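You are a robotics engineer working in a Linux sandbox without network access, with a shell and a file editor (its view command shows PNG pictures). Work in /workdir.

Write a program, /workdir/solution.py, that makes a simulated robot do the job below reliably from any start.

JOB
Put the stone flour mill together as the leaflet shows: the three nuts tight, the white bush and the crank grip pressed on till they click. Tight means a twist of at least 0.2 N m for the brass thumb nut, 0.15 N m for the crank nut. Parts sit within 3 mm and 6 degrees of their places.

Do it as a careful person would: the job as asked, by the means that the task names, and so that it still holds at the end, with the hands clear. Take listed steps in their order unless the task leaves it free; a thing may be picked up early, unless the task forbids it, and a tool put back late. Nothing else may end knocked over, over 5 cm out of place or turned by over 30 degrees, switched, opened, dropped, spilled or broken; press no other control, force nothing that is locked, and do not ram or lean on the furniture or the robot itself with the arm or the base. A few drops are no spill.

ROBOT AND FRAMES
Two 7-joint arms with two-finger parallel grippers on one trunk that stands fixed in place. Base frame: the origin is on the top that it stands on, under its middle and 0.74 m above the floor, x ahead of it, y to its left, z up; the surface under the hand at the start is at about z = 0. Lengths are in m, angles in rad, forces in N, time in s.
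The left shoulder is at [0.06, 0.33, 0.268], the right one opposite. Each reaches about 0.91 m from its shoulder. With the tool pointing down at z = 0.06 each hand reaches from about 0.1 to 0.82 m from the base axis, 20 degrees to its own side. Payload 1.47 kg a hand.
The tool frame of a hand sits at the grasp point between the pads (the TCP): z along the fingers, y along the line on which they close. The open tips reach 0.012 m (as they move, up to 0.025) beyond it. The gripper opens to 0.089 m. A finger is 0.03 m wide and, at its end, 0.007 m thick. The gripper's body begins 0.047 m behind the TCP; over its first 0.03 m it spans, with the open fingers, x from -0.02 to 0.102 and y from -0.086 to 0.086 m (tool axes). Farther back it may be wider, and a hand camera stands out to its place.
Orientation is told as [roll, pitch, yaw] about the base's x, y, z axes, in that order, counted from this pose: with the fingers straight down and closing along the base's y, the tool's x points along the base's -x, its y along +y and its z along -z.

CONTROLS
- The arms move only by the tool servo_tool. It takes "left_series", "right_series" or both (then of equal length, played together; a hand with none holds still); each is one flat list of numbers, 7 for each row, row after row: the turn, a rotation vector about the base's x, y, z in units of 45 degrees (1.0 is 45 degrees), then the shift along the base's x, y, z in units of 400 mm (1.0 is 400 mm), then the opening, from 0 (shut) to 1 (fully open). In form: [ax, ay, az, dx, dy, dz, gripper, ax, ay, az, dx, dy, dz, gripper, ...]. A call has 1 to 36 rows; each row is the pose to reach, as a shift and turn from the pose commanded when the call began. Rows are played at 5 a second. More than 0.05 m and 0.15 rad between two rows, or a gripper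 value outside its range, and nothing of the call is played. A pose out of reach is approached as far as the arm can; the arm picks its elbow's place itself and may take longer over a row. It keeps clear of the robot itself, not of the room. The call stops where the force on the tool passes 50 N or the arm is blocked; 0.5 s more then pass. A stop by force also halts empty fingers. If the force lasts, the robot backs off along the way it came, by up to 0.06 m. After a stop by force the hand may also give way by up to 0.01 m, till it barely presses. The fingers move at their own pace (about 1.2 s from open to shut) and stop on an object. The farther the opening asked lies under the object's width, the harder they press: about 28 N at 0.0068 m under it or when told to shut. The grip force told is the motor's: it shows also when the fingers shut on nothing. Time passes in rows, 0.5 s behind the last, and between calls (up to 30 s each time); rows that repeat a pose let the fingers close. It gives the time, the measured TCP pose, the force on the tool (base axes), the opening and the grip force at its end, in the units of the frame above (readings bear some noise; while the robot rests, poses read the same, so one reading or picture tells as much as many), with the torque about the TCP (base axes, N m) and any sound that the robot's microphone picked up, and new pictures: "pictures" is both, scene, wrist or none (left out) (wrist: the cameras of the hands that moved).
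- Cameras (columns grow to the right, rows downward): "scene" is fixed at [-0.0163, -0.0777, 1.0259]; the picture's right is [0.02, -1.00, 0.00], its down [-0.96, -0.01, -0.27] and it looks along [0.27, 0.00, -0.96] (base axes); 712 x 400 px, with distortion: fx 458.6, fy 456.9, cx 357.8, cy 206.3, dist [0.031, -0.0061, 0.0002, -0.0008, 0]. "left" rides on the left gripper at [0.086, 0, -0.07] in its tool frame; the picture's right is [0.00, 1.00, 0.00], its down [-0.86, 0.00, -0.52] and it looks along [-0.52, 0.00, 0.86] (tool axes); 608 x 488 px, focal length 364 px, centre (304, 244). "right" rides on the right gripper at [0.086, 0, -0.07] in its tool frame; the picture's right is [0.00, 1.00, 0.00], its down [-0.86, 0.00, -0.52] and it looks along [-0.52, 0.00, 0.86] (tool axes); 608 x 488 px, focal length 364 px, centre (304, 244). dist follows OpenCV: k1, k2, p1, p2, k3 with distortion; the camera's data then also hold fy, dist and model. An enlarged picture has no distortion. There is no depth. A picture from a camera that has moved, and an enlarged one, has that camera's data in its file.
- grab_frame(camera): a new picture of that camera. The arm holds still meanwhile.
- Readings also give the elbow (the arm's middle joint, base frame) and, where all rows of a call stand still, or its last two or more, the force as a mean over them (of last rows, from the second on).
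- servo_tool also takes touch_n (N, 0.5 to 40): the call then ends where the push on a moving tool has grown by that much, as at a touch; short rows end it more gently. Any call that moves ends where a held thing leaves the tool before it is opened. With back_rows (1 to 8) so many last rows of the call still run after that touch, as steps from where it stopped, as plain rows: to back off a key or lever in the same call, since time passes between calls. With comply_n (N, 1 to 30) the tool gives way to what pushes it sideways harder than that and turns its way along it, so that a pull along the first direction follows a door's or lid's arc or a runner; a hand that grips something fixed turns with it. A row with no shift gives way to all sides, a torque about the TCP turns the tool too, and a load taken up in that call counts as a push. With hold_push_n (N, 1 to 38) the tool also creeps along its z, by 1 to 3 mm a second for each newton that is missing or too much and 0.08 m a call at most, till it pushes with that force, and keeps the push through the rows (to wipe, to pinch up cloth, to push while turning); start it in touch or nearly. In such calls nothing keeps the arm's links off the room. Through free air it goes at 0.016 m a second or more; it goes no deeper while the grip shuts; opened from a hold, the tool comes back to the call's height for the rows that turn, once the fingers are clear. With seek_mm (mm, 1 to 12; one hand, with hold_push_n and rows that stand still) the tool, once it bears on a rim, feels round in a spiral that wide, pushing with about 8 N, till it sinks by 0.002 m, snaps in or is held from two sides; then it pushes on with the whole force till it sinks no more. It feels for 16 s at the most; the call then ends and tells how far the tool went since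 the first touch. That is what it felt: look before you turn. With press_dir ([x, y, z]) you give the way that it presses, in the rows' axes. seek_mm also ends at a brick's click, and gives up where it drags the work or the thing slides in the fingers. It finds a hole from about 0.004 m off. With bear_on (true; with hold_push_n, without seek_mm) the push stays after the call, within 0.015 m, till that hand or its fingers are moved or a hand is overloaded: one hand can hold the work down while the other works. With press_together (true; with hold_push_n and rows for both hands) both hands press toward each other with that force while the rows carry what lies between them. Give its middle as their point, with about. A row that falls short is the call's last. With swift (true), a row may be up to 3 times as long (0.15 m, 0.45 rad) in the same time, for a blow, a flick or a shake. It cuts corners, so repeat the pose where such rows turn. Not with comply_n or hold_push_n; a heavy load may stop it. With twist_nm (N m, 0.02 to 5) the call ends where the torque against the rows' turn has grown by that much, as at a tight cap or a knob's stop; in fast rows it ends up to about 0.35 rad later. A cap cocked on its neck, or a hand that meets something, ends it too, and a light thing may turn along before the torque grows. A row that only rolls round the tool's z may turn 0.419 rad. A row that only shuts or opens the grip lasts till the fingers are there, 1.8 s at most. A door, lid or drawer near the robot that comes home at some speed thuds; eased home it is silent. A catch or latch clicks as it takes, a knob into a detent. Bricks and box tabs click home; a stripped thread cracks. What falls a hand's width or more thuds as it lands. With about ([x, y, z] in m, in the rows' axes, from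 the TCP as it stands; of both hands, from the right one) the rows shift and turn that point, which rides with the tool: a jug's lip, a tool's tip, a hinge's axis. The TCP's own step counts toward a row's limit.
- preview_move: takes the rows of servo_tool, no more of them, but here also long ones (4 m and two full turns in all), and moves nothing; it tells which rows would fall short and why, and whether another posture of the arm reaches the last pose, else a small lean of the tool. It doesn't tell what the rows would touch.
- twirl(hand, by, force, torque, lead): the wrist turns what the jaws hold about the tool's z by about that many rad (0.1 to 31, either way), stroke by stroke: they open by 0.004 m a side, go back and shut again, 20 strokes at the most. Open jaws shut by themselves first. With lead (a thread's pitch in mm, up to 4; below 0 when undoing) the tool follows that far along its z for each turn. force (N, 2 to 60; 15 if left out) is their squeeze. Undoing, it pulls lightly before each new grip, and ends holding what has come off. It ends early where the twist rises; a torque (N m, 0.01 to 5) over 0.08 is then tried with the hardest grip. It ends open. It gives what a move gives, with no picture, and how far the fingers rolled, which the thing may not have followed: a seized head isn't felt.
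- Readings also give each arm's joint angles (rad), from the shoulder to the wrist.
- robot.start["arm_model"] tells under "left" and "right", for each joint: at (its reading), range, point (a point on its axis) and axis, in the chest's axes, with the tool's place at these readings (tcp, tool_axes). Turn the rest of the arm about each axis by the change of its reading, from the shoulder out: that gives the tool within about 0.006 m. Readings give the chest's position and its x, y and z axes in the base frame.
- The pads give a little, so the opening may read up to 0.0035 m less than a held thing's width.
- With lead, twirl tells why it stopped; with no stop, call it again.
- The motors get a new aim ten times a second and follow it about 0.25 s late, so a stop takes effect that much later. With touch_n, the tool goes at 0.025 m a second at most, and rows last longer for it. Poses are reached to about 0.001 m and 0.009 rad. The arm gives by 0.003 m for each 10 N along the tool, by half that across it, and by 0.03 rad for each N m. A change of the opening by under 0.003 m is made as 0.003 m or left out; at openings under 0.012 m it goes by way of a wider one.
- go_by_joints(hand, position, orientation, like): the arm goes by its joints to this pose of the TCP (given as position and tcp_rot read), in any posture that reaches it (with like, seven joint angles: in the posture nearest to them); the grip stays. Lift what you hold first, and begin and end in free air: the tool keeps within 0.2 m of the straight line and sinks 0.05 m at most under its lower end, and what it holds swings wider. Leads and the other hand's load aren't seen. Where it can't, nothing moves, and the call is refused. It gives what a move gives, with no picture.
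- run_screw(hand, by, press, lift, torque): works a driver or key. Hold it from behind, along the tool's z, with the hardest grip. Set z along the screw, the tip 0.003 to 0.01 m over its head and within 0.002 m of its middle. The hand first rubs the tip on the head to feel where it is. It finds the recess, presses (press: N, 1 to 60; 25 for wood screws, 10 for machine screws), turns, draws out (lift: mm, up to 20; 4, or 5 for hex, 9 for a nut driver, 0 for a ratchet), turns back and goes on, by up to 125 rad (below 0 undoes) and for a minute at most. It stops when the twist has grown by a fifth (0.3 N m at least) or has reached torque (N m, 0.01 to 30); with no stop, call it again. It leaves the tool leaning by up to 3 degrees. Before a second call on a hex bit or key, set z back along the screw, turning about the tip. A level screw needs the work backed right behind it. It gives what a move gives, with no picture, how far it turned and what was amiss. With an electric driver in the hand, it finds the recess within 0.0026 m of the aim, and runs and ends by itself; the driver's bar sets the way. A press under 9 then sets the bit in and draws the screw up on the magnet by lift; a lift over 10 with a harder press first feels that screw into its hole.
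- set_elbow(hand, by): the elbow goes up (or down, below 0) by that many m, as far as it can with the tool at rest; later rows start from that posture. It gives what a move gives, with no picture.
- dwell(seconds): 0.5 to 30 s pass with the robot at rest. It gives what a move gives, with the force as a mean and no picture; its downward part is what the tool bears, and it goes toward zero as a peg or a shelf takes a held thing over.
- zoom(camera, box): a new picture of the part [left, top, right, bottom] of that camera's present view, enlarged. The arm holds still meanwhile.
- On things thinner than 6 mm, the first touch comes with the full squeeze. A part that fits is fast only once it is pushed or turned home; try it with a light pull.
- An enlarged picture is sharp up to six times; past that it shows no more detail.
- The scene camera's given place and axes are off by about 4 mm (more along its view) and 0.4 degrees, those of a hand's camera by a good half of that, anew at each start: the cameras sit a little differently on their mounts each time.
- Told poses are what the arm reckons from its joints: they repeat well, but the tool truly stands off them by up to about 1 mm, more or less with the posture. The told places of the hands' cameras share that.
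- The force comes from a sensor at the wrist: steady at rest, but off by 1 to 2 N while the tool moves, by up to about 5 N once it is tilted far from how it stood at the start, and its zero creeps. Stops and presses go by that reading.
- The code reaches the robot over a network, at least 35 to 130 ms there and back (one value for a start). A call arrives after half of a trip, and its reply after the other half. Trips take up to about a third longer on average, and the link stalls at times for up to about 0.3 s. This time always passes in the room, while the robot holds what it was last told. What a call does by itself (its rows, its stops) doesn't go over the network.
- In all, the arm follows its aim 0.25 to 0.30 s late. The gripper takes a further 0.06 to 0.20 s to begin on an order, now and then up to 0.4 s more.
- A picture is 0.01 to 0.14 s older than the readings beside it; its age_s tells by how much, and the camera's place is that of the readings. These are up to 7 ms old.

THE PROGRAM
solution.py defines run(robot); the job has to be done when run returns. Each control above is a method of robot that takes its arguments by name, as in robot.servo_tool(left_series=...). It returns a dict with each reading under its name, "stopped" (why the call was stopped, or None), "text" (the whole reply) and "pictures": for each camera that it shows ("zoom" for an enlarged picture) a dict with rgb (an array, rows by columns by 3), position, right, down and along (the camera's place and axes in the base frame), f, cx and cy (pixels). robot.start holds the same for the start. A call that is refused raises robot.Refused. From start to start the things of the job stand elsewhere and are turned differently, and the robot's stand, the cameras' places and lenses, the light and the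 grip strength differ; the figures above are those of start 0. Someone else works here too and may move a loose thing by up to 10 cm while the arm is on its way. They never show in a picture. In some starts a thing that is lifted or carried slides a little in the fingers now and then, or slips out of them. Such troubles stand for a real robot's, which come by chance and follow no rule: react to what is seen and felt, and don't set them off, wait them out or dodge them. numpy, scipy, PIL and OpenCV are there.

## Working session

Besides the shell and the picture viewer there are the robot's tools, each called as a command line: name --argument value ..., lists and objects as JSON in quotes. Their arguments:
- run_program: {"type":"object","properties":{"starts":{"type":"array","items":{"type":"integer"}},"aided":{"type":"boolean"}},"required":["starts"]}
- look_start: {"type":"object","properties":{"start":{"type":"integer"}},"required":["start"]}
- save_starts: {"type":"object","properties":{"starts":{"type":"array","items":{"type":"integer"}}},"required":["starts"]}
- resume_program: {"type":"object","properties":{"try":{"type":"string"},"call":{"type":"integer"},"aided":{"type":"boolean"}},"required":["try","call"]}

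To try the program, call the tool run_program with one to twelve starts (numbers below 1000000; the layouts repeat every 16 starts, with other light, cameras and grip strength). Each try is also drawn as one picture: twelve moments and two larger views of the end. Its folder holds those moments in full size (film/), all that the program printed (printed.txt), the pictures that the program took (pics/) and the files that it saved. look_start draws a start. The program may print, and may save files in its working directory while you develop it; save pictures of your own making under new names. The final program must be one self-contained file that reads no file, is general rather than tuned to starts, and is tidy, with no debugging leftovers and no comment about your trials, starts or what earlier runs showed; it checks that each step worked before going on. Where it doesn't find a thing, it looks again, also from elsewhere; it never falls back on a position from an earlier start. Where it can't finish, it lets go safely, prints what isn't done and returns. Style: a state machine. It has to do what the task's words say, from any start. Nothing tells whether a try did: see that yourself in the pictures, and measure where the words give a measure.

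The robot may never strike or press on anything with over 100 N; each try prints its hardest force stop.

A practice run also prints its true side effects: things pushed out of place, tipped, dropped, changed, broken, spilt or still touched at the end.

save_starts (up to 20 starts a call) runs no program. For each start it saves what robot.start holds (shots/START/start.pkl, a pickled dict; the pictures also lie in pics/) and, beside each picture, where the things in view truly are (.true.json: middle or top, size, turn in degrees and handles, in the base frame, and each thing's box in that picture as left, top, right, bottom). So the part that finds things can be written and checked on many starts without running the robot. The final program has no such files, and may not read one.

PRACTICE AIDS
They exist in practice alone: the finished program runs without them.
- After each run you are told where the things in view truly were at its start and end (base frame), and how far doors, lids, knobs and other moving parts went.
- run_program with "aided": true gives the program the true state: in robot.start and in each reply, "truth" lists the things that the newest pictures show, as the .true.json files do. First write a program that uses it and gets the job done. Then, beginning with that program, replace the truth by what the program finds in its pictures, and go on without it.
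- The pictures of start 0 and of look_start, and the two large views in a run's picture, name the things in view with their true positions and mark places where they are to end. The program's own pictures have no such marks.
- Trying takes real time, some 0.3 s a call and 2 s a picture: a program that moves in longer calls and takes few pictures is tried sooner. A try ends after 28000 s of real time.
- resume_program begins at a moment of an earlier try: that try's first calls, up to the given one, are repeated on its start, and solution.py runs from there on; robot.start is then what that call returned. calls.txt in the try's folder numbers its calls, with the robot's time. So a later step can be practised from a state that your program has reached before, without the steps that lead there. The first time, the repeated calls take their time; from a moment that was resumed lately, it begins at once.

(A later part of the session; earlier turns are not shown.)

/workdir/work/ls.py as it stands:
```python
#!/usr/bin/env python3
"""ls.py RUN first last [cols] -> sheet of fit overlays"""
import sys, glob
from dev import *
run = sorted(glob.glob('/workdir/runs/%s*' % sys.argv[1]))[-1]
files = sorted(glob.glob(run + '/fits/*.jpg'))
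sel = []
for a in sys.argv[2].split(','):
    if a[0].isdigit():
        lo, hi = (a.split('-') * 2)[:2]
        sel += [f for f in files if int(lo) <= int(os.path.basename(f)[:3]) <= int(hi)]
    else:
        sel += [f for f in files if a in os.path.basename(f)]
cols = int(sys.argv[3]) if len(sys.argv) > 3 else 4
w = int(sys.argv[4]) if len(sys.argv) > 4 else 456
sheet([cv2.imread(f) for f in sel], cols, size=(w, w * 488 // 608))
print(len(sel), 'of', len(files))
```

View /workdir/work/m.png

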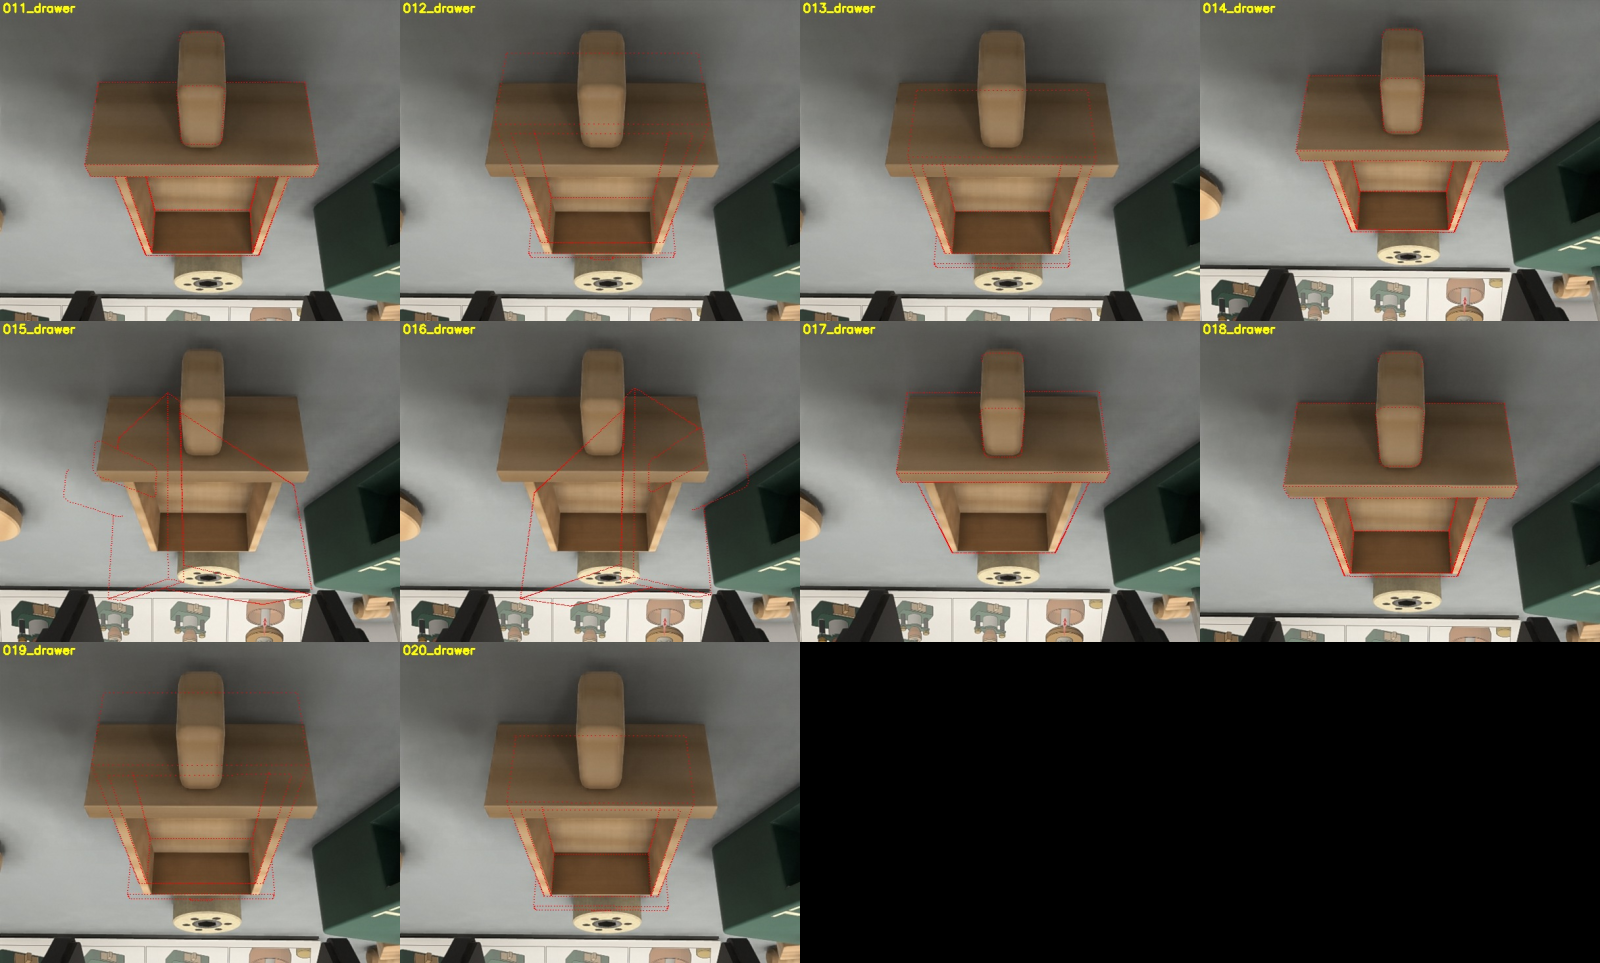

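```bash
cd /workdir/work; ./lg 041_start138 57 186 200 | cut -c1-170 | head -90
```

```text
GRASP [call 57 t 123 real 288]
 fit 011 drawer d [-1.73 -0.09 -0. ] yaw 0.2 share 0.49 n 423
 fit 012 drawer d [-0.12 0.01 -0.15] yaw 0.1 share 0.63 n 423
 width 57.6 F [ 0.1 0. -0.4] grip 25.6 off [-1.8 0.25 1.39]
REFUSED go_by_joints {'hand': array('left', dtype='<U4'), 'position': array([ 0.3 , -0.38, 0.12]), 'orientation': array([-0.01, 1.4 , 1.03]), 'like': array([ 0.99, 0.96, 
 LAID drawer [ 296.02 -392.16 52.74] lean 115
drawer: could not put it on a free spot of the table: laid wrong on purpose
RECOVER [call 69 t 149 real 334]
SEARCH [call 70 t 150 real 336]
drawer: the drawer is not where it was
SURVEY [call 70 t 150 real 336]
 cpu 9.1
 errand crank nut left from [409.02 206.6 8.6 ] to [440. 280. 0.] ease 1.22 w 27.2 lean 0.00 q7 0.1 -0.1
 fit 013 crank nut d [0.34 0.36 0. ] yaw 0. share 0.53 n 378
GRASP [call 113 t 229 real 474]
 fit 014 crank nut d [-0.73 0.33 0. ] yaw 0. share 0.63 n 394
 fit 015 crank nut d [ 0.37 -0.04 -0.31] yaw share 0.65 n 395
 width 28.0 F [ 0. 0. -0.2] grip 26.0 off [-1.12 0.31 0.6 ]
SET_DOWN [call 117 t 235 real 484]
 fit 016 crank nut d [ 0.37 -0.1 -0.3 ] yaw share 0.69 n 393
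 fit 017 crank nut d [ 0.51 -0.45 0. ] yaw -0. share 0.71 n 379
 errand drawer left from [ 293.97 -387.07 14.64] to [ 210.47 -261.8 25.64] ease 0.51 w 57.8 lean 0.60 q7 1.8 -2.3
 fit 018 drawer d [0.13 0.56 0. ] yaw -18.5 share 0.21 n 527
 fit 019 drawer d [ 3.69 -0.54 -0. ] yaw -25.7 share 0.23 n 228
 fit 020 drawer d [ 2.37 2.34 -0. ] yaw -13.4 share 0.21 n 226
 fit 021 drawer d [0.14 1.69 0. ] yaw 161.8 share 0.63 n 278
 fit 022 drawer d [ 0.08 0.23 -0. ] yaw 0.1 share 0.61 n 279
 fit 023 drawer d [0.17 1.1 0. ] yaw 0.2 share 0.20 n 326
 fit 024 drawer d [-0.06 0.98 0. ] yaw 0.1 share 0.41 n 253
 cpu 6.6
GRASP [call 127 t 251 real 531]
 fit 025 drawer d [-0.71 -1.89 0. ] yaw -2.3 share 0.49 n 263
 fit 026 drawer d [-0.24 0.26 -0.05] yaw -0.5 share 0.53 n 268
 width 57.6 F [-0.2 -0.5 -0.1] grip 25.2 off [ 0.16 -1.26 3.26]
SET_DOWN [call 131 t 265 real 546]
 fit 027 drawer d [-0.43 0.22 0.25] yaw -0.5 share 0.57 n 263
 fit 028 drawer d [ -6.84 -11.6 0. ] yaw 8.1 share 0.06 n 225
SEARCH [call 139 t 280 real 580]
drawer: the drawer is not where it was
SURVEY [call 139 t 280 real 580]
 cpu 7.4
 errand drawer right from [ 211.41 -260.28 16.3 ] to [242.31 -59.47 0. ] ease 1.19 w 57.8 lean 0.40 q7 0.1 0.7
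 fit 029 drawer d [-0.93 0.01 0. ] yaw -79. share 0.67 n 549
 fit 030 drawer d [-4.3 1.46 0. ] yaw 174.2 share 0.26 n 448
 fit 031 drawer d [0.48 1.48 0. ] yaw -176.9 share 0.25 n 702
 fit 032 drawer d [-1.76 -0.07 0. ] yaw 101.1 share 0.59 n 324
 fit 033 drawer d [-0.24 -0.19 0. ] yaw -0. share 0.69 n 551
 fit 034 drawer d [ 8.8 1.51 -0. ] yaw -0.1 share 0.43 n 502
 fit 035 drawer d [-6.31 -1.41 -0. ] yaw -0. share 0.53 n 491
 cpu 7.3
GRASP [call 179 t 345 real 708]
drawer: could not pick it up: the jaws closed to 68 mm
RECOVER [call 181 t 358 real 715]
SEARCH [call 183 t 362 real 718]
drawer: the drawer is not where it was
SURVEY [call 183 t 362 real 718]
 cpu 9.7
```

```bash
cd /workdir/work; ./lg 041_start133 135 200 260 | head -60; grep -n "thing drawer\|thing base" /workdir/runs/041_start133/log.txt
```

```text
 errand drawer right from [ 286.73 -107.33 16.3 ] to SEAT ease 0.11 w 57.8 lean 0.00 q7 -0.8 2.7
 fit 026 drawer d [-0.25 0.57 0. ] yaw 0.1 share 0.83 n 501
 fit 027 drawer d [-0.16 -1.85 -0. ] yaw 0.1 share 0.37 n 372
 fit 028 drawer d [-0.14 -4.15 0. ] yaw 0.1 share 0.63 n 447
GRASP [call 142 t 281 real 582]
 fit 029 drawer d [ 0.82 -0.79 0. ] yaw -0.1 share 0.70 n 548
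 fit 030 drawer d [-0.15 0. -0.03] yaw share 0.73 n 548
 width 57.7 F [-0.5 -0.1 -0.7] grip 27.3 off [-0.57 -0. -0.13]
ALIGN [call 146 t 290 real 594]
 fit 031 drawer d [-0.06 -0.04 -0.05] yaw 0.1 share 0.20 n 548
 fit 032 drawer d [ 4.48 -0.05 8.29] yaw share 0.37 n 564
 fit 033 base d [ 0.21 0.02 -0. ] yaw -0.1 share 0.89 n 321
 fit 034 base d [ 0.21 0.02 -0. ] yaw -0.1 share 0.89 n 321
SLIDE [call 150 t 296 real 609]
REFUSED go_by_joints {'hand': array('right', dtype='<U5'), 'position': array([0.2, 0.2, 0.1]), 'orientation': array([-0. , 0.21, 1.73]), 'like': array([ 1.34, 0.53, 0. , 1.67, -0.09, 1.14, 2.79])} [ 1.24 0.19 0.04 2.01 -0.01 0.94 2.68] it found no way there; n
 !! call 151 servo_tool {'right hand out of reach, approached as far as the arm can': 'row 14 (row 14: the arm would meet the other arm; short by 0.006 m and 0.017 rad)'}
 !! short right [ 2.01 -9.87 17.4 ] [0.2 0.2 0.1] angle 0.05 [ 1.29 0.44 0.04 1.75 -0.08 1.09 2.77]
drawer: could not start the drawer into its opening: the right hand did not get there
RECOVER [call 151 t 300 real 618]
SET_DOWN [call 152 t 301 real 619]
 fit 035 drawer d [-0.01 -0.05 0.33] yaw share 0.31 n 564
 fit 036 drawer d [-4.48 0.05 6.71] yaw -0.1 share 0.60 n 559
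 fit 037 drawer d [0.67 0.5 0. ] yaw 0.2 share 0.78 n 609
drawer: found no way to bring it
 cpu 8.2
SURVEY [call 159 t 311 real 647]
drawer: found no way to bring it
 cpu 8.4
SURVEY [call 195 t 375 real 752]
4:    thing drawer       [ 286.73 -107.33   16.3 ] yaw 2 lean 0.00
22:    thing base         [220.67  74.09  59.65] yaw -171 lean 0.00
39:    thing drawer       [ 286.73 -107.33   16.3 ] yaw 2 lean 0.00
58:    thing base         [220.67  74.09  59.65] yaw -171 lean 0.00
143:    thing drawer       [232.67 -71.5   16.3 ] yaw -120 lean 0.00
161:    thing base         [220.45  74.28  59.65] yaw -171 lean 0.00
167:    thing drawer       [232.67 -71.5   16.3 ] yaw -120 lean 0.00
185:    thing base         [220.45  74.28  59.65] yaw -171 lean 0.00
191:    thing drawer       [232.67 -71.5   16.3 ] yaw -120 lean 0.00
209:    thing base         [220.45  74.28  59.65] yaw -171 lean 0.00
215:    thing drawer       [232.67 -71.5   16.3 ] yaw -120 lean 0.00
233:    thing base         [220.45  74.28  59.65] yaw -171 lean 0.00
```

```bash
cd /workdir/work; ./lg 041_start135 655 940 200 | head -70; grep -n "thing shaft" /workdir/runs/041_start135/log.txt
```

```text
 errand hopper right from [ 443.89 -398.21 28. ] to SEAT ease 1.20 w 59.8 lean 0.00 q7 0.6 0.6
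 fit 207 hopper d [ 0.78 -0.45 0. ] yaw -0. share 0.74 n 571
GRASP [call 663 t 1254 real 2559]
 fit 208 hopper d [ 0.36 -0.41 0. ] yaw 0. share 0.71 n 580
 fit 209 hopper d [ 0.22 -0.2 -0.32] yaw share 0.80 n 582
 width 59.2 F [ 0.1 0.1 -0.7] grip 27.5 off [ 0.35 0.14 -0.05]
ALIGN [call 667 t 1261 real 2570]
 fit 210 hopper d [ 0.37 -0.09 -0.24] yaw share 0.94 n 585
 fit 211 base d [ 0.23 -0.73 -0. ] yaw 0. share 0.89 n 295
 fit 212 base d [ 0.23 -0.73 -0. ] yaw 0. share 0.89 n 295
 fit 213 bridge d [-0.36 -0.21 -0. ] yaw 0.1 share 0.78 n 254
INSERT [call 673 t 1266 real 2583]
 -- [0.4 0.28 3.8 ] F [-0.1 -0.1 0.9] stopped in row 20 
 at [ 0.14 0.24 102.1 ] seat [ 0. 0. 102.3] F [-0.1 -0.1 0.9]
 fit 214 hopper d [0.36 0.16 0. ] yaw 0. share 0.67 n 571
hopper: in place
 errand shaft right from [449.39 -65.11 62.85] to SEAT ease 1.16 w 14.0 lean 0.00 q7 0.5 0.3
 fit 215 shaft d [ 6.56 11.91 -0. ] yaw 4. share 0.25 n 280
 fit 216 shaft d [ 6.49 11.45 -0. ] yaw -9.5 share 0.27 n 282
 fit 217 shaft d [ 6.43 11.38 0. ] yaw 7.4 share 0.28 n 282
SEARCH [call 680 t 1278 real 2608]
shaft: the shaft is not where it was
SURVEY [call 680 t 1278 real 2608]
 cpu 5.7
 errand shaft left from [450.19 -65.53 62.85] to SEAT ease 1.16 w 14.0 lean 0.00 q7 0.9 0.3
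 fit 218 shaft d [ 5.48 11.98 -0. ] yaw 4.7 share 0.29 n 280
 fit 219 shaft d [ 5.55 11.98 -0. ] yaw -8.2 share 0.26 n 280
 fit 220 shaft d [ 5.5 11.58 -0. ] yaw 3. share 0.30 n 280
SEARCH [call 718 t 1342 real 2700]
shaft: the shaft is not where it was
SURVEY [call 718 t 1342 real 2700]
 cpu 5.7
 errand shaft right from [450.32 -65.21 62.85] to SEAT ease 1.16 w 14.0 lean 0.00 q7 0.4 0.3
 fit 221 shaft d [ 5.99 11.89 -0. ] yaw 4. share 0.28 n 280
 fit 222 shaft d [ 6.35 11.92 -0. ] yaw 12.1 share 0.24 n 277
 fit 223 shaft d [ 6.35 11.95 -0. ] yaw 0.4 share 0.26 n 280
SEARCH [call 756 t 1405 real 2795]
shaft: the shaft is not where it was
SURVEY [call 756 t 1405 real 2795]
 cpu 7.4
 errand shaft left from [450.47 -65.31 62.85] to SEAT ease 1.16 w 14.0 lean 0.00 q7 0.9 0.3
 fit 224 shaft d [ 6.85 11.98 0. ] yaw 7.8 share 0.22 n 278
 fit 225 shaft d [ 4.82 10.47 -0. ] yaw -8.5 share 0.28 n 282
 fit 226 shaft d [ 5.06 10.96 -0. ] yaw -1. share 0.27 n 283
SEARCH [call 794 t 1468 real 2880]
shaft: the shaft is not where it was
SURVEY [call 794 t 1468 real 2880]
 cpu 10.4
 errand shaft right from [450.07 -65.11 62.85] to SEAT ease 1.16 w 14.0 lean 0.00 q7 0.4 0.3
 fit 227 shaft d [ 5.91 11.48 -0. ] yaw 9.5 share 0.24 n 281
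 fit 228 shaft d [ 5.89 11.38 0. ] yaw -7.3 share 0.28 n 279
 fit 229 shaft d [ 5.86 11.44 -0. ] yaw 2.4 share 0.29 n 280
SEARCH [call 832 t 1534 real 2974]
shaft: the shaft is not where it was
SURVEY [call 832 t 1534 real 2974]
 cpu 7.3
 errand shaft left from [433.65 -65.22 62.85] to SEAT ease 1.16 w 14.0 lean 0.00 q7 0.8 0.3
 fit 230 shaft d [11.1 3.08 -0. ] yaw 3.7 share 0.21 n 278
 fit 231 shaft d [11.13 2.5 0. ] yaw -4.2 share 0.24 n 282
 fit 232 shaft d [12.01 4.54 0. ] yaw 7.1 share 0.22 n 280
SEARCH [call 870 t 1596 real 3057]
shaft: the shaft is not where it was
SURVEY [call 870 t 1596 real 3057]
shaft: not found: shaft
 cpu 10.8
SURVEY [call 905 t 1650 real 3137]
shaft: not found: shaft
 cpu 8.1
LEAVE [call 938 t 1708 real 3199]
not done: the shaft is not fitted
15:    thing shaft        [449.39 -65.11  62.85] yaw 8 lean 0.00
210:    thing shaft        [449.39 -65.11  62.85] yaw 8 lean 0.00
437:    thing shaft        [449.39 -65.11  62.85] yaw 8 lean 0.00
492:    thing shaft        [449.39 -65.11  62.85] yaw 8 lean 0.00
630:    thing shaft        [450.19 -65.53  62.85] yaw 9 lean 0.00
649:    thing shaft        [450.32 -65.21  62.85] yaw 9 lean 0.00
668:    thing shaft        [450.47 -65.31  62.85] yaw 9 lean 0.00
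687:    thing shaft        [450.07 -65.11  62.85] yaw 9 lean 0.00
706:    thing shaft        [433.65 -65.22  62.85] yaw -1 lean 0.00
```

```bash
cd /workdir/work; ./lg 041_start141 661 690 330 | head -24; ./lg 041_start134 70 125 330 | grep -v "fit " | head -30
```

```text
GRASP [call 661 t 1324 real 3400]
 fit 245 crank d [ 0.96 -0.49 0. ] yaw 0.3 share 0.80 n 199
 fit 246 crank d [ 0.1 0.01 -0.3 ] yaw share 0.83 n 199
 width 14.1 F [-0.4 -0.6 -0.8] grip 27.7 off [ 1.48 -0.06 1.58]
 LAID crank [504.67 215.58 44.62] lean 109
crank: could not put it on a free spot of the table: laid wrong on purpose
RECOVER [call 673 t 1349 real 3434]
SEARCH [call 674 t 1350 real 3435]
crank: the crank is not where it was
SURVEY [call 674 t 1350 real 3435]
 !! call 675 servo_tool {'right hand out of reach, approached as far as the arm can': 'row 3 (row 3: the arm would meet the other arm; short by 0.034 m and 0.0 rad)'}
 !! short right [ 0.1 0.68 -146.4 ] [0.46 0.23 0.34] angle 0.00 [ 1.31 0.84 -0.03 1.33 -1.33 1.4 2.14]
crank: could not look over the table and find the parts: the right hand did not get there
RECOVER [call 675 t 1351 real 3437]
SEARCH [call 676 t 1352 real 3438]
crank: the crank is not where it was
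SURVEY [call 676 t 1352 real 3438]
 !! call 677 servo_tool {'right hand out of reach, approached as far as the arm can': 'row 1 (row 1: the arm would meet the other arm; short by 0.037 m and 0.0 rad)'}
 !! short right [ -0.09 -0.43 -146.5 ] [0.46 0.23 0.34] angle 0.00 [ 1.31 0.84 -0.03 1.33 -1.33 1.4 2.15]
crank: could not look over the table and find the parts: the right hand did not get there
RECOVER [call 677 t 1353 real 3439]
SEARCH [call 678 t 1354 real 3440]
crank: the crank is not where it was
SURVEY [call 678 t 1354 real 3440]
GRASP [call 70 t 163 real 364]
 width 57.6 F [ 0.1 -0.1 -0.4] grip 27.8 off [0.45 1.86 0.79]
 LAID drawer [ 199.52 -360.63 52.49] lean 115
drawer: could not put it on a free spot of the table: laid wrong on purpose
RECOVER [call 82 t 186 real 406]
SEARCH [call 83 t 187 real 407]
drawer: the drawer is not where it was
SURVEY [call 83 t 187 real 407]
 !! call 84 servo_tool {'left hand out of reach, approached as far as the arm can': 'row 4 (row 4: the arm would meet the other arm; short by 0.017 m and 0.0 rad)'}
 !! short left [ -4.36 0.21 -93.3 ] [ 0.24 -0.33 0.34] angle 0.00 [ 0.97 0.72 -0.01 1.43 1.49 1.4 -2.15]
drawer: could not look over the table and find the parts: the left hand did not get there
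RECOVER [call 84 t 189 real 410]
SEARCH [call 85 t 190 real 411]
drawer: the drawer is not where it was
SURVEY [call 85 t 190 real 411]
 cpu 9.6
 errand drawer left from [ 208.51 -351.85 14.64] to [ 271.23 -368.11 25.64] ease 0.24 w 57.8 lean 0.60 q7 1.4 -2.3
 !! call 127 servo_tool {'left hand out of reach, approached as far as the arm can': 'row 4 (row 4: the arm would meet the other arm; short by 0.031 m and 0.0 rad)'}
 !! short left [ 36.21 21.54 184.84] [ 0.21 -0.35 0.09] angle 0.01 [1.12 0.56 0.02 1.29 0.61 1.12 1.74]
drawer: could not look at a part from close by: the left hand did not get there
```

```bash
cd /workdir/work; python3 ls.py 041_start135 215,218,221,224,227,230 3 500; ./lg 041_start135 200 300 200 | grep -v "fit " | head -40
```

```text
6 of 232
GRASP [call 200 t 367 real 753]
 width 18.0 F [ 0.1 0.3 -0.4] grip 28.0 off [ 0.71 -0.23 0.3 ]
ALIGN [call 204 t 374 real 762]
 !! call 206 go_by_joints {'heard': 'thud', 'stopped (right hand)': 'the held thing left the tool; the commanded pose is now the measured one'}
pillar: could not bring it over the mill and measure both: the right hand did not get there
RECOVER [call 206 t 377 real 768]
SEARCH [call 207 t 378 real 771]
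pillar: the pillar is not where it was
SURVEY [call 207 t 378 real 771]
 cpu 3.2
 cpu 17.0
 errand pillar right from [ 419.08 -130.29 8.75] to [ 440.42 -274.5 8.75] ease 0.06 w 18.0 lean 0.20 q7 -2.4 -1.9
 cpu 12.6
 errand pillar right from [ 419.13 -130.67 8.75] to [ 440.21 -274.5 8.75] ease 0.14 w 18.0 lean 0.20 q7 -2.4 2.2
GRASP [call 253 t 482 real 955]
 width 18.0 F [ 0.1 0.1 -0.4] grip 28.1 off [ 0.12 -0.03 0.09]
SET_DOWN [call 257 t 488 real 963]
 errand pillar right from [ 388.57 -271.8 26.5 ] to SEAT ease 1.08 w 18.0 lean 0.00 q7 -0.3 -0.8
GRASP [call 267 t 509 real 1000]
 width 17.2 F [ 0.2 0. -0.3] grip 27.7 off [-0.37 0.07 -0.2 ]
ALIGN [call 271 t 515 real 1009]
INSERT [call 276 t 519 real 1019]
 -- [ 0.17 -0. 0.2 ] F [0.1 0. 0. ] None 
 -- [0.57 0.3 3.9 ] F [-3.8 -2.9 10.1] None 
 at [53.69 0.53 46.9 ] seat [54. 0. 47.] F [-3.8 -2.9 10.1]
pillar: in place
 errand pillar right from [ 444.49 -248.37 8.75] to [ 424. -216. 0.] ease 0.09 w 18.0 lean 0.90 q7 2.7 0.7
GRASP [call 285 t 540 real 1064]
 !! call 286 servo_tool {'the right wrist leant on something, up to 8 N': ''}
pillar: could not pick it up: something is in the fingers' way
RECOVER [call 286 t 544 real 1068]
 !! call 287 dwell {'the right wrist leant on something, up to 8 N': ''}
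 !! call 288 servo_tool {'the right wrist leant on something, up to 7 N': ''}
 errand pillar right from [ 444.21 -247.99 8.75] to [ 424. -216. 0.] ease 0.05 w 18.0 lean 0.90 q7 2.7 0.7
GRASP [call 291 t 550 real 1078]
 !! call 292 servo_tool {'the right wrist leant on something, up to 5 N': ''}
pillar: could not pick it up: something is in the fingers' way
RECOVER [call 292 t 553 real 1081]
 !! call 293 dwell {'the right wrist leant on something, up to 4 N': ''}
 !! call 294 servo_tool {'the right wrist leant on something, up to 6 N': ''}
```

View /workdir/work/m.png

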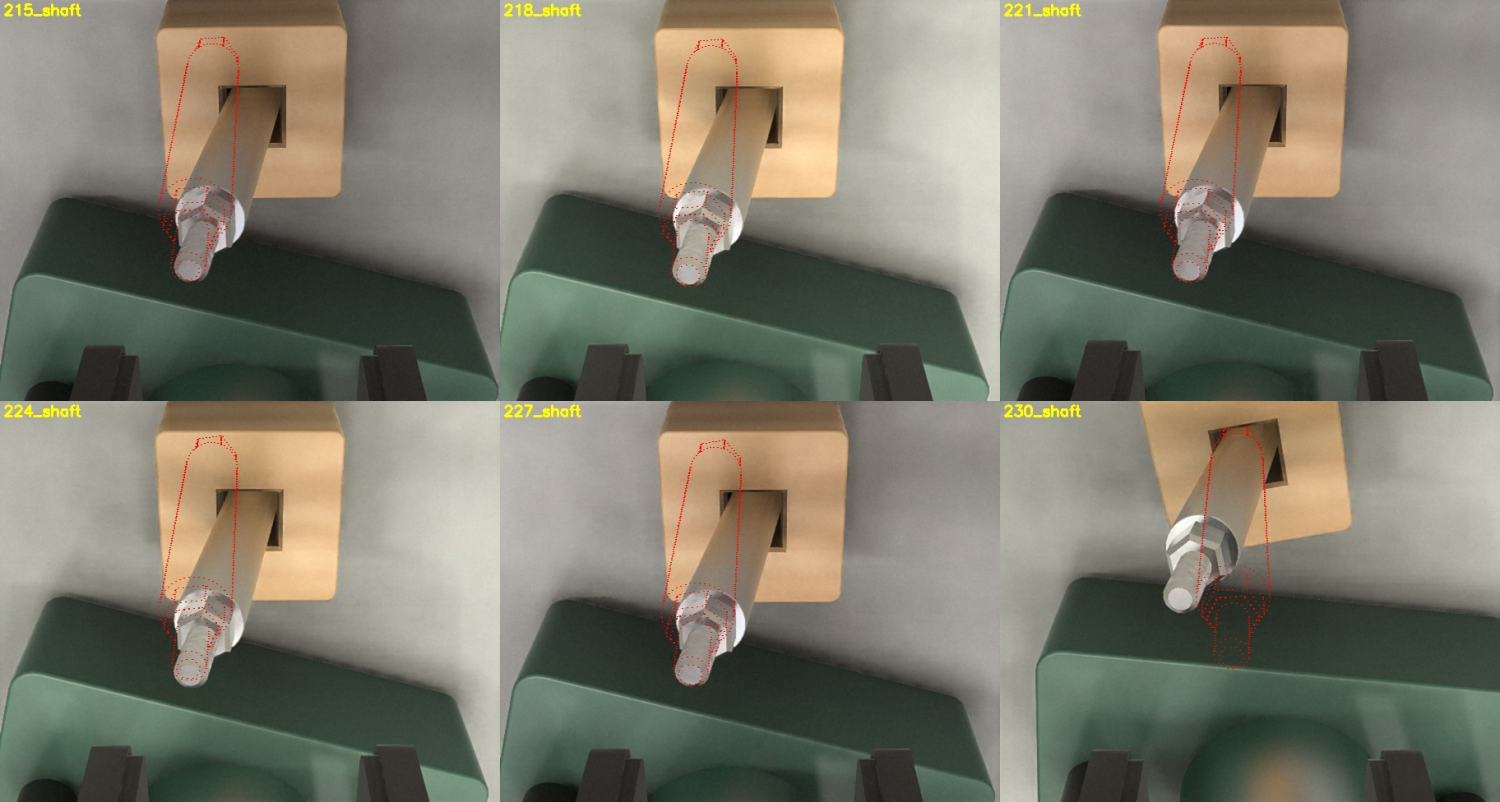

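```bash
cd /workdir/work; ./lg 041_start141 472 610 150 | head -100 | cut -c1-130
```

```text
INSERT [call 475 t 945 real 2262]
 -- [ 0.42 -0.9 3.5 ] F [-2.4 2. 7.1] None 
 at [ 0.99 0.67 101.8 ] seat [ 0. 0. 102.3] F [-2.4 2. 7.1]
 fit 152 hopper d [ 0.46 -1.35 0. ] yaw 0. share 0.78 n 568
hopper: in place
 errand shaft left from [422.74 152.99 62.85] to SEAT ease 1.16 w 14.0 lean 0.00 q7 0.4 0.0
 fit 153 shaft d [-0.06 -0.12 -0. ] yaw -3.9 share 0.73 n 282
 fit 154 shaft d [-0.08 -0.13 -0. ] yaw 8.8 share 0.70 n 279
 fit 155 shaft d [-0.07 -0.12 -0. ] yaw -0.4 share 0.74 n 282
GRASP [call 482 t 958 real 2282]
 fit 156 shaft d [ 0.3 0.44 -0. ] yaw -2.9 share 0.62 n 280
 fit 157 shaft d [-0.07 0.17 0.4 ] yaw 2.6 share 0.68 n 280
 width 14.1 F [ 0.6 -0.6 -0.7] grip 28.1 off [ 0.79 -0.06 0.33]
ALIGN [call 486 t 966 real 2290]
 fit 158 shaft d [-0.16 -0. 0.17] yaw 1.1 share 0.76 n 280
 fit 159 base d [ 0.43 -0.48 0. ] yaw -0.2 share 0.91 n 351
 fit 160 base d [ 0.43 -0.48 0. ] yaw -0.2 share 0.91 n 351
INSERT [call 491 t 970 real 2297]
 -- [ 1.14 -1.17 13.7 ] F [ 0.2 -0.8 0.9] stopped in row 30 
 -- [-0.23 -0.05 13.7 ] F [ 0.6 -0.8 1.1] stopped in row 8 ( 
 -- [ 2.2 0.3 -2.2] F [-1.1 -1.1 7.6] None SEEK
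 -- [ 4.27 -1.91 8.7 ] F [ 0.3 -0.7 0.7] stopped in row 8 ( 
 fit 161 shaft d [-1.22 0.01 1.43] yaw 1.7 share 0.58 n 279
shaft: it stuck 10 mm from its seat
 at [ 3.66 5.37 170.51] seat [ 0. 0. 83.4] F [ 0.3 -0.7 -1.3]
ALIGN [call 497 t 1001 real 2429]
 fit 162 shaft d [-1.78 0.03 1.88] yaw 2.4 share 0.61 n 279
 fit 163 base d [0.56 0.24 0. ] yaw 0.1 share 0.90 n 351
 fit 164 base d [0.56 0.24 0. ] yaw 0.1 share 0.90 n 351
INSERT [call 500 t 1002 real 2433]
 -- [ 0.99 -1.11 12.6 ] F [ 0.3 -0.9 0.5] stopped in row 32 
 -- [ 0.11 0.15 12.5 ] F [ 1. -1.2 0.6] stopped in row 8 ( 
 -- [-2. -0.7 -1.4] F [ 2.6 -0.7 7.1] None SEEK
 -- [-0.53 -1.89 9.31] F [ 0.1 -0.5 1.9] stopped in row 8 ( 
 fit 165 shaft d [-0.65 -0.03 0.56] yaw -0.6 share 0.51 n 258
 fit 166 shaft d [-4.46 -0. -6.29] yaw 0.6 share 0.65 n 250
shaft: it stuck 18 mm from its seat
 at [ -7.3 -9.7 170.2] seat [ 0. 0. 83.4] F [ 0.4 -0.5 -1. ]
RECOVER [call 506 t 1034 real 2635]
SET_DOWN [call 507 t 1035 real 2637]
 fit 167 shaft d [ 0.96 0.04 -0.29] yaw -0.3 share 0.49 n 251
 fit 168 shaft d [ 2.03 -0.08 2.69] yaw 1.3 share 0.55 n 254
 fit 169 shaft d [-3.55 -4.51 0. ] yaw -5.4 share 0.58 n 276
 errand shaft left from [388.45 83.49 56.85] to SEAT ease 1.16 w 14.0 lean 0.00 q7 0.8 0.6
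 fit 170 shaft d [-0.41 -0.38 0. ] yaw 30.1 share 0.78 n 281
 fit 171 shaft d [-6.07 -1.62 0. ] yaw -159.4 share 0.17 n 121
 fit 172 shaft d [0.03 0.01 0. ] yaw 0.3 share 0.73 n 281
 fit 173 shaft d [-0.08 -0.01 0. ] yaw 5.4 share 0.66 n 278
 fit 174 shaft d [-0.06 -0.01 0. ] yaw 10.1 share 0.64 n 281
 cpu 1.7
 errand shaft left from [388.07 83.11 56.85] to SEAT ease 1.16 w 14.0 lean 0.00 q7 0.7 0.8
 fit 175 shaft d [0.01 0.09 0. ] yaw -0.9 share 0.77 n 278
 fit 176 shaft d [-0.1 0.09 0. ] yaw 9.7 share 0.70 n 281
 fit 177 shaft d [-0.07 0.07 0. ] yaw -0.6 share 0.70 n 280
GRASP [call 519 t 1054 real 2670]
 fit 178 shaft d [-0.34 0.13 0. ] yaw 1.8 share 0.67 n 278
 fit 179 shaft d [ 0.77 0.03 -0.74] yaw 0.2 share 0.69 n 278
 width 14.1 F [ 0.1 -0.6 -1. ] grip 27.9 off [-0.25 0.07 -0.17]
ALIGN [call 523 t 1061 real 2680]
 fit 180 shaft d [-0.15 -0.02 0.16] yaw 0.4 share 0.81 n 276
 fit 181 base d [-0.39 0.1 -0. ] yaw -0. share 0.98 n 304
 fit 182 base d [-0.39 0.1 -0. ] yaw -0. share 0.98 n 304
INSERT [call 528 t 1066 real 2689]
 -- [ 0.67 -1.16 11.7 ] F [ 0.5 -0.9 0.3] stopped in row 32 
 -- [-0.02 0.21 12.6 ] F [ 0.5 -1. 1. ] stopped in row 8 ( 
 !! call 531 servo_tool {'stopped in row 3 (left hand)': 'it sank and bears again, or is held from two sides; the commanded pose i
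 -- [ 3.9 2. -10.7] F [ 0.2 -1. 1.4] stopped in row 3 ( SEEK
 fit 183 shaft d [ 0.12 -0. 0.11] yaw 2.7 share 0.57 n 250
 fit 184 shaft d [-1.77 -0.08 -1.87] yaw 2.6 share 0.60 n 247
shaft: it stuck 5 mm from its seat
 at [ 0.21 4.4 170.51] seat [ 0. 0. 83.4] F [ 0.4 -0.6 -1. ]
RECOVER [call 533 t 1089 real 2803]
SET_DOWN [call 534 t 1090 real 2805]
 fit 185 shaft d [-1.09 -0.06 0.83] yaw 0.7 share 0.57 n 252
 fit 186 shaft d [-1.52 -0.05 0.45] yaw 1.8 share 0.78 n 253
 fit 187 shaft d [ 1.21 -0.49 -0. ] yaw -6.2 share 0.70 n 280
 errand shaft left from [393.21 87.51 56.85] to SEAT ease 1.16 w 14.0 lean 0.00 q7 0.8 0.0
 fit 188 shaft d [-0.29 -0.27 0. ] yaw 27. share 0.78 n 281
 fit 189 shaft d [-4.33 -1.16 0. ] yaw 14.3 share 0.25 n 140
 fit 190 shaft d [ 0.04 -0.02 0. ] yaw -0.4 share 0.73 n 281
 fit 191 shaft d [-0.06 -0.04 0. ] yaw 12.6 share 0.71 n 281
 fit 192 shaft d [-0.03 -0.02 0. ] yaw 8.7 share 0.64 n 278
 cpu 2.0
GRASP [call 544 t 1102 real 2826]
 fit 193 shaft d [-0.02 -0.02 0. ] yaw 2.7 share 0.68 n 280
 fit 194 shaft d [-0.2 -0.06 0.51] yaw share 0.71 n 279
 width 14.1 F [ 0.5 -0.5 -0.8] grip 28.2 off [0.05 0.18 0.03]
ALIGN [call 548 t 1111 real 2836]
 fit 195 shaft d [ 0.52 -0.01 -0.57] yaw -2.8 share 0.81 n 281
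 fit 196 base d [ 0.02 -0.35 0. ] yaw -0. share 0.92 n 351
 fit 197 base d [ 0.02 -0.35 0. ] yaw -0. share 0.92 n 351
INSERT [call 553 t 1116 real 2846]
 -- [ 0.73 -1.21 12.6 ] F [ 0.2 -1.3 0.9] stopped in row 31 
 -- [ 1.76 -1.54 12.1 ] F [ 0.4 -0.7 0.8] stopped in row 9 ( 
 !! call 556 servo_tool {'stopped in row 3 (left hand)': 'it sank and bears again, or is held from two sides; the commanded pose i
 -- [-1.3 -0.1 -9.1] F [-0.4 -0.5 1.2] stopped in row 3 ( SEEK
 fit 198 shaft d [-0.63 -0.03 0.99] yaw -0.1 share 0.61 n 278
shaft: it stuck 5 mm from its seat
 at [ 3.55 2.71 170.81] seat [ 0. 0. 83.4] F [ 0.1 -0.5 -0.7]
ALIGN [call 558 t 1133 real 2913]
```

```bash
cd /workdir/work; cat src/b_vision.py | sed -n 1,215p
```

```text
# ---------------------------------------------------------------- fitting models to pictures

class View:
    """A picture with its camera, and the bodies that ride in front of that camera."""

    def __init__(self, picture, pose, bodies=()):
        self.pose = pose
        self.rgb = np.ascontiguousarray(picture["rgb"], np.uint8)
        self.f = float(picture["f"])
        self.centre = np.array([picture["cx"], picture["cy"]], float) - 0.5
        self.size = np.array(self.rgb.shape[1::-1])
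        self.bodies = list(bodies)

    def project(self, points):
        q = (np.asarray(points) - self.pose.p) @ self.pose.R
        return q[..., :2] * (self.f / np.maximum(q[..., 2:], 1e-3)) + self.centre

    def rays(self, pixels):
        q = (np.asarray(pixels, float) - self.centre) / self.f
        return np.concatenate([q, np.ones_like(q[..., :1])], -1) @ self.pose.R.T

    def on_level(self, pixels, z):
        rays = self.rays(pixels)
        return self.pose.p + rays * ((z - self.pose.p[2]) / np.minimum(rays[..., 2:], -1e-6))

    def shows(self, pixels, margin=3):
        return np.all((pixels >= margin) & (pixels < self.size - 1 - margin), axis=-1)

    def cut(self, points, margin):
        """The part of the picture round some points."""
        pixels, pad = self.project(points), margin / abs(self.grain(np.mean(points, axis=0)))
        low = np.clip(pixels.min(0) - pad, 0, self.size - 16).astype(int)
        high = np.clip(pixels.max(0) + pad, low + 16, self.size).astype(int)
        cx, cy = self.centre + 0.5 - low
        return View({"rgb": self.rgb[low[1]:high[1], low[0]:high[0]], "f": self.f, "cx": cx, "cy": cy},
                    self.pose, self.bodies)

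    def grain(self, point):
        """The width of a pixel at a point."""
        return float((point - self.pose.p) @ self.pose.R[:, 2]) / self.f


def sampled(image, pixels):
    grid = np.asarray(pixels, np.float32)
    values = cv2.remap(image, grid.reshape(len(grid), -1, 2), None, cv2.INTER_LINEAR,
                       borderMode=cv2.BORDER_REPLICATE)
    return values.reshape(grid.shape[:-1] + image.shape[2:])


class Edges:
    """How sharply a picture changes across any line, with soft shading taken out."""

    def __init__(self, rgb, blur):
        tone = np.log(rgb.astype(np.float32) + 40)
        band = cv2.GaussianBlur(tone, (0, 0), blur) - cv2.GaussianBlur(tone, (0, 0), 3 * blur)
        self.gx, self.gy = (cv2.Sobel(band, -1, *d, scale=blur / 8) for d in ((1, 0), (0, 1)))
        noise = float(np.median(np.linalg.norm(self.gx[::4, ::4], axis=-1)))
        self.faint = max(3.5 * noise, 0.008)

    def across(self, pixels, normals):
        change = sampled(self.gx, pixels) * normals[..., :1] + sampled(self.gy, pixels) * normals[..., 1:]
        return np.linalg.norm(change, axis=-1) / self.faint

    def fan(self, count):
        """The clearness (0 to 1) of edges at every pixel, for so many directions of the normal."""
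        xx, yy, xy = (np.einsum("ijk,ijk->ij", a, b) / self.faint ** 2
                      for a, b in ((self.gx, self.gx), (self.gy, self.gy), (self.gx, self.gy)))
        layers = []
        for angle in np.arange(count) * math.pi / count:
            c, s = math.cos(angle), math.sin(angle)
            across = c * c * xx + s * s * yy + 2 * c * s * xy
            strength = np.sqrt(np.maximum(2 * across - xx - yy, 0))
            layers.append(strength / (strength + 2.0))
        return np.array(layers, np.float32)


@dataclass
class Freedom:
    """How far a pose may be off: shifts and turns along three axes, to search and to trust.
    The turns are about the model's middle unless a pivot is given."""
    search: tuple
    spread: tuple
    turns: tuple = ((0.0, 0.0, 0.0),)
    axes: np.ndarray = field(default_factory=lambda: np.eye(3))
    pivot: np.ndarray = None


@dataclass
class Fit:
    pose: Pose
    share: float
    count: int

    @property
    def seen(self):
        return self.share > 0.33 and self.count >= 25


def contour(solids, pose, view, step, bodies=()):
    """The model's edge points in sight: their places, pixels and normals in the picture."""
    pieces = [piece for solid in solids for piece in solid.edges(pose.inverse(view.pose.p), step)]
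    points = pose(np.vstack([piece[0] for piece in pieces]))
    ways = np.vstack([piece[1] for piece in pieces]) @ pose.R.T
    pixels = view.project(points)
    runs = view.project(points + 0.1 * MM * ways) - pixels
    keep = view.shows(pixels) & (np.linalg.norm(runs, axis=1) > 0.02 * MM / view.grain(pose.p))
    keep[keep] = ~hidden(points[keep], view.pose.p, [(solids, pose), *bodies, *view.bodies])
    return points[keep], pixels[keep], unit(runs[keep])[:, ::-1] * (1, -1)


def flow(view, points, directions):
    """How the pixels of points move per metre along directions."""
    still = view.project(points)
    return np.stack([(view.project(points + 1e-5 * d) - still) / 1e-5 for d in directions], axis=-1)


def extent(solids):
    low, high = np.min([s.low for s in solids], 0), np.max([s.high for s in solids], 0)
    return (low + high) / 2, float(np.linalg.norm(high - low)) / 2


def search_pose(solids, pose, view, freedom, bodies, cell):
    """The pose, out of a grid of shifts and the given turns, that the picture's edges bear out best;
    in doubt, the one with the smaller shift."""
    middle, radius = extent(solids)
    pivot = middle if freedom.pivot is None else freedom.pivot
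    shrink = min(1.0, view.grain(pose(middle)) / (0.7 * cell))
    size = np.maximum(np.round(view.size * shrink).astype(int), 8)
    fan = Edges(cv2.resize(view.rgb, tuple(size), interpolation=cv2.INTER_AREA), 1.0).fan(8)
    ranges = [np.arange(-round(r / cell), round(r / cell) + 1) * cell for r in freedom.search]
    shifts = np.stack(np.meshgrid(*ranges), -1).reshape(-1, 3)
    best = (-1.0, pose)
    for turn in freedom.turns:
        R = turned(freedom.axes @ turn) @ pose.R
        trial = Pose(pose(pivot) - R @ pivot, R)
        points, pixels, normals = contour(solids, trial, view, max(radius / 14, MM), bodies)
        if len(points) < 12:
            continue
        layer = np.round(np.arctan2(normals[:, 1], normals[:, 0]) * 8 / math.pi).astype(int) % 8
        moves = flow(view, points, freedom.axes.T)
        for chunk in np.array_split(shifts, len(shifts) // 800 + 1):
            at = ((pixels[..., None] + moves @ chunk.T + 0.5) * (size / view.size)[:, None]).astype(np.int32)
            rows, columns = np.clip(at[:, 1], 0, size[1] - 1), np.clip(at[:, 0], 0, size[0] - 1)
            scores = fan[layer[:, None], rows, columns].mean(0) - 0.004 * np.linalg.norm(chunk, axis=1) / MM
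            if scores.max() > best[0]:
                best = (scores.max(), trial.shifted(freedom.axes @ chunk[scores.argmax()]))
    return best[1]


def nearest_edges(edges, pixels, normals, reach):
    """For each point, the offset (pixels) to the likeliest edge across it, and that edge's clearness."""
    offsets = np.arange(-math.ceil(reach) - 1, math.ceil(reach) + 1.1, 0.5)
    strength = edges.across(pixels[:, None] + offsets[:, None] * normals[:, None], normals[:, None])
    before, here, after = strength[:, :-2], strength[:, 1:-1], strength[:, 2:]
    peaks = (here >= before) & (here > after)
    worth = peaks * here / (here + 2.0) * np.exp(-(offsets[1:-1] / reach) ** 2)
    i, j = np.arange(len(pixels)), worth.argmax(1)
    bend = np.minimum(before[i, j] - 2 * here[i, j] + after[i, j], -1e-6)
    fine = np.clip(0.5 * (before[i, j] - after[i, j]) / bend, -0.5, 0.5)
    return offsets[j + 1] + 0.5 * fine, peaks[i, j] * here[i, j] ** 2 / (here[i, j] ** 2 + 1)


def fit_model(solids, pose, views, freedom, bodies=()):
    """Fits a model's edges to pictures, from a guess that may be off by the given freedom.
    In a direction that the edges leave open, it keeps the place of the guess."""
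    middle, radius = extent(solids)
    pivot = middle if freedom.pivot is None else freedom.pivot
    anchor = pose(pivot)
    if any(freedom.search) or len(freedom.turns) > 1:
        pose = search_pose(solids, pose, views[0], freedom, bodies, max(0.5 * MM, views[0].grain(pose.p)))
    guess = pose
    spread = np.maximum(np.array(freedom.spread, float), 1e-7)
    maps = [Edges(view.rgb, float(np.clip(0.1 * MM / view.grain(pose(middle)), 0.8, 1.4))) for view in views]
    share, count = 0.0, 0
    for reach in (0.8 * MM, 0.6 * MM, 0.4 * MM, 0.3 * MM, 0.25 * MM, 0.25 * MM):
        rows, misses, weights, hits = [], [], [], []
        for view, edges in zip(views, maps):
            points, pixels, normals = contour(solids, pose, view, max(radius / 35, 0.4 * MM), bodies)
            if len(points) < 12:
                continue
            grain = view.grain(pose(middle))
            span = max(reach / grain, 1.5)
            offsets, clearness = nearest_edges(edges, pixels, normals, span)
            levers = points - pose(pivot)
            motions = [*freedom.axes.T, *(np.cross(axis, levers) for axis in freedom.axes.T)]
            rows.append(np.einsum("nk,nkj->nj", normals, flow(view, points, motions)))
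            misses.append(offsets)
            scatter = max(0.5, 0.04 * MM / grain) * math.sqrt(max(len(points) / 40, 1))
            weights.append(clearness / (1 + (2.5 * offsets / span) ** 2) / scatter ** 2)
            hits.append((clearness > 0.5) & (np.abs(offsets) < 0.7 * span))
        if not rows:
            return Fit(guess, 0.0, 0)
        J, miss, weight, hit = map(np.concatenate, (rows, misses, weights, hits))
        off = np.concatenate([pose(pivot) - anchor, turn_of(pose.R @ guess.R.T)])
        off = (off.reshape(2, 3) @ freedom.axes).ravel()
        step = np.linalg.solve(J.T @ (J * weight[:, None]) + np.diag(spread ** -2),
                               J.T @ (weight * miss) - off / spread ** 2)
        R = turned(freedom.axes @ step[3:]) @ pose.R
        pose = Pose(pose(pivot) + freedom.axes @ step[:3] - R @ pivot, R)
        share, count = float(hit.mean()), len(hit)
    return Fit(pose, share, count)


def evidence(solids, pose, view, bodies=()):
    """How many more of a model's edge points have the picture's lines running their way than a wrong model has."""
    _, pixels, normals = contour(solids, pose, view, 0.5 * MM, bodies)
    grain = view.grain(pose.p)
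    edges = Edges(view.rgb, float(np.clip(0.15 * MM / grain, 0.8, 2)))
    near = pixels[:, None] + np.linspace(-0.3, 0.3, 5)[:, None] * MM / grain * normals[:, None]
    across, lengthwise = (np.sum(edges.across(near, way[:, None]) ** 2, axis=1)
                          for way in (normals, normals[:, ::-1] * (1, -1)))
    return np.sum((across - 3 * lengthwise) / (across + 3 * lengthwise + 5) - 0.25)
```

```bash
cd /workdir/runs; for r in 035 036 037 038 039 040 041; do echo -n "$r: "; grep -l "shaft: in place" ${r}_*/log.txt | wc -l | tr '\n' ' '; grep -c "shaft: it stuck" ${r}_*/log.txt | grep -v ":0" | sed 's/.*_start//; s/.log.txt//' | tr '\n' ' '; echo; done; cat 03[5-9]_*/log.txt 04*_*/log.txt | grep -E "^[a-z ]+: (it stuck|could not|it does not|found no)" | sed -E 's/[0-9]+ mm/N mm/' | sort | uniq -c | sort -rn | head -50
```

```text
035: 11 
036: 0 
037: 10 
038: 12 
039: 4 
040: 11 
041: 6 132:1 141:5 
     15 drawer: could not pick it up: the jaws closed to N mm
     13 crank grip: it stuck N mm over its seat
     12 brass nut: found no way to bring it
     11 bed stone: could not look at a part from close by: the right hand did not get there
     10 washer: could not pick it up: the jaws closed to N mm
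     10 crank nut: could not turn a nut tight: the jaws closed to N mm
      9 pillar: could not look at a part from close by: the right hand did not get there
      9 crank: could not pick it up: something is in the fingers' way
      8 hopper: could not put it on a free spot of the table: thrown
      8 brass nut: could not put it on a free spot of the table: thrown
      8 brass nut: could not look at a part from close by: the right hand did not get there
      7 spring: it stuck N mm from its seat
      7 crank: found no way to bring it
      6 washer: found no way to bring it
      6 spring: found no way to bring it
      6 shaft: it stuck N mm from its seat
      6 crank: could not put it on a free spot of the table: laid wrong on purpose
      6 cork pad: it stuck N mm from its seat
      6 brass nut: could not pick it up: the jaws closed to N mm
      5 washer: it stuck N mm over its seat
      5 spring: could not bring it over the mill and measure both: dropped on purpose
      5 runner stone: could not put it on a free spot of the table: thrown
      5 pillar: could not pick it up: something is in the fingers' way
      5 crank: could not look over the table and find the parts: the right hand did not get there
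      5 crank nut: could not put it on a free spot of the table: thrown
      5 brass nut: could not turn a nut tight: the brass nut is not where it was
      4 spring: could not put it on a free spot of the table: thrown
      4 shaft: could not put it on a free spot of the table: thrown
      4 pillar: could not put it on a free spot of the table: thrown
      4 pillar: could not bring it over the mill and measure both: dropped on purpose
      4 drawer: it stuck N mm before its place
      4 drawer: found no way to bring it
      4 drawer: could not put it on a free spot of the table: laid wrong on purpose
      4 crank grip: it stuck N mm from its seat
      4 bush: could not put it on a free spot of the table: thrown
      3 washer: could not bring it over the mill and measure both: dropped on purpose
      3 spring: could not pick it up: something is in the fingers' way
      3 shaft: could not bring it over the mill and measure both: dropped on purpose
      3 runner stone: it stuck N mm from its seat
      3 runner stone: could not bring it over the mill and measure both: dropped on purpose
      3 pillar: found no way to bring it
      3 lid: found no way to bring it
      3 lid: could not put it on a free spot of the table: thrown
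      3 lid: could not bring it over the mill and measure both: the right hand did not get there
      3 drawer: could not put it on a free spot of the table: the right hand did not get there
      3 drawer: could not bring it over the mill and measure both: it sits askew in the fingers
      3 drawer: could not bring it over the mill and measure both: dropped on purpose
      3 crank nut: found no way to bring it
      3 crank grip: found no way to bring it
      3 cork pad: it stuck N mm over its seat
```

```bash
cd /workdir/work; python3 ls.py 041_start141 153,155,156,158,170,172,178,180 4 450
```

```text
8 of 246
```

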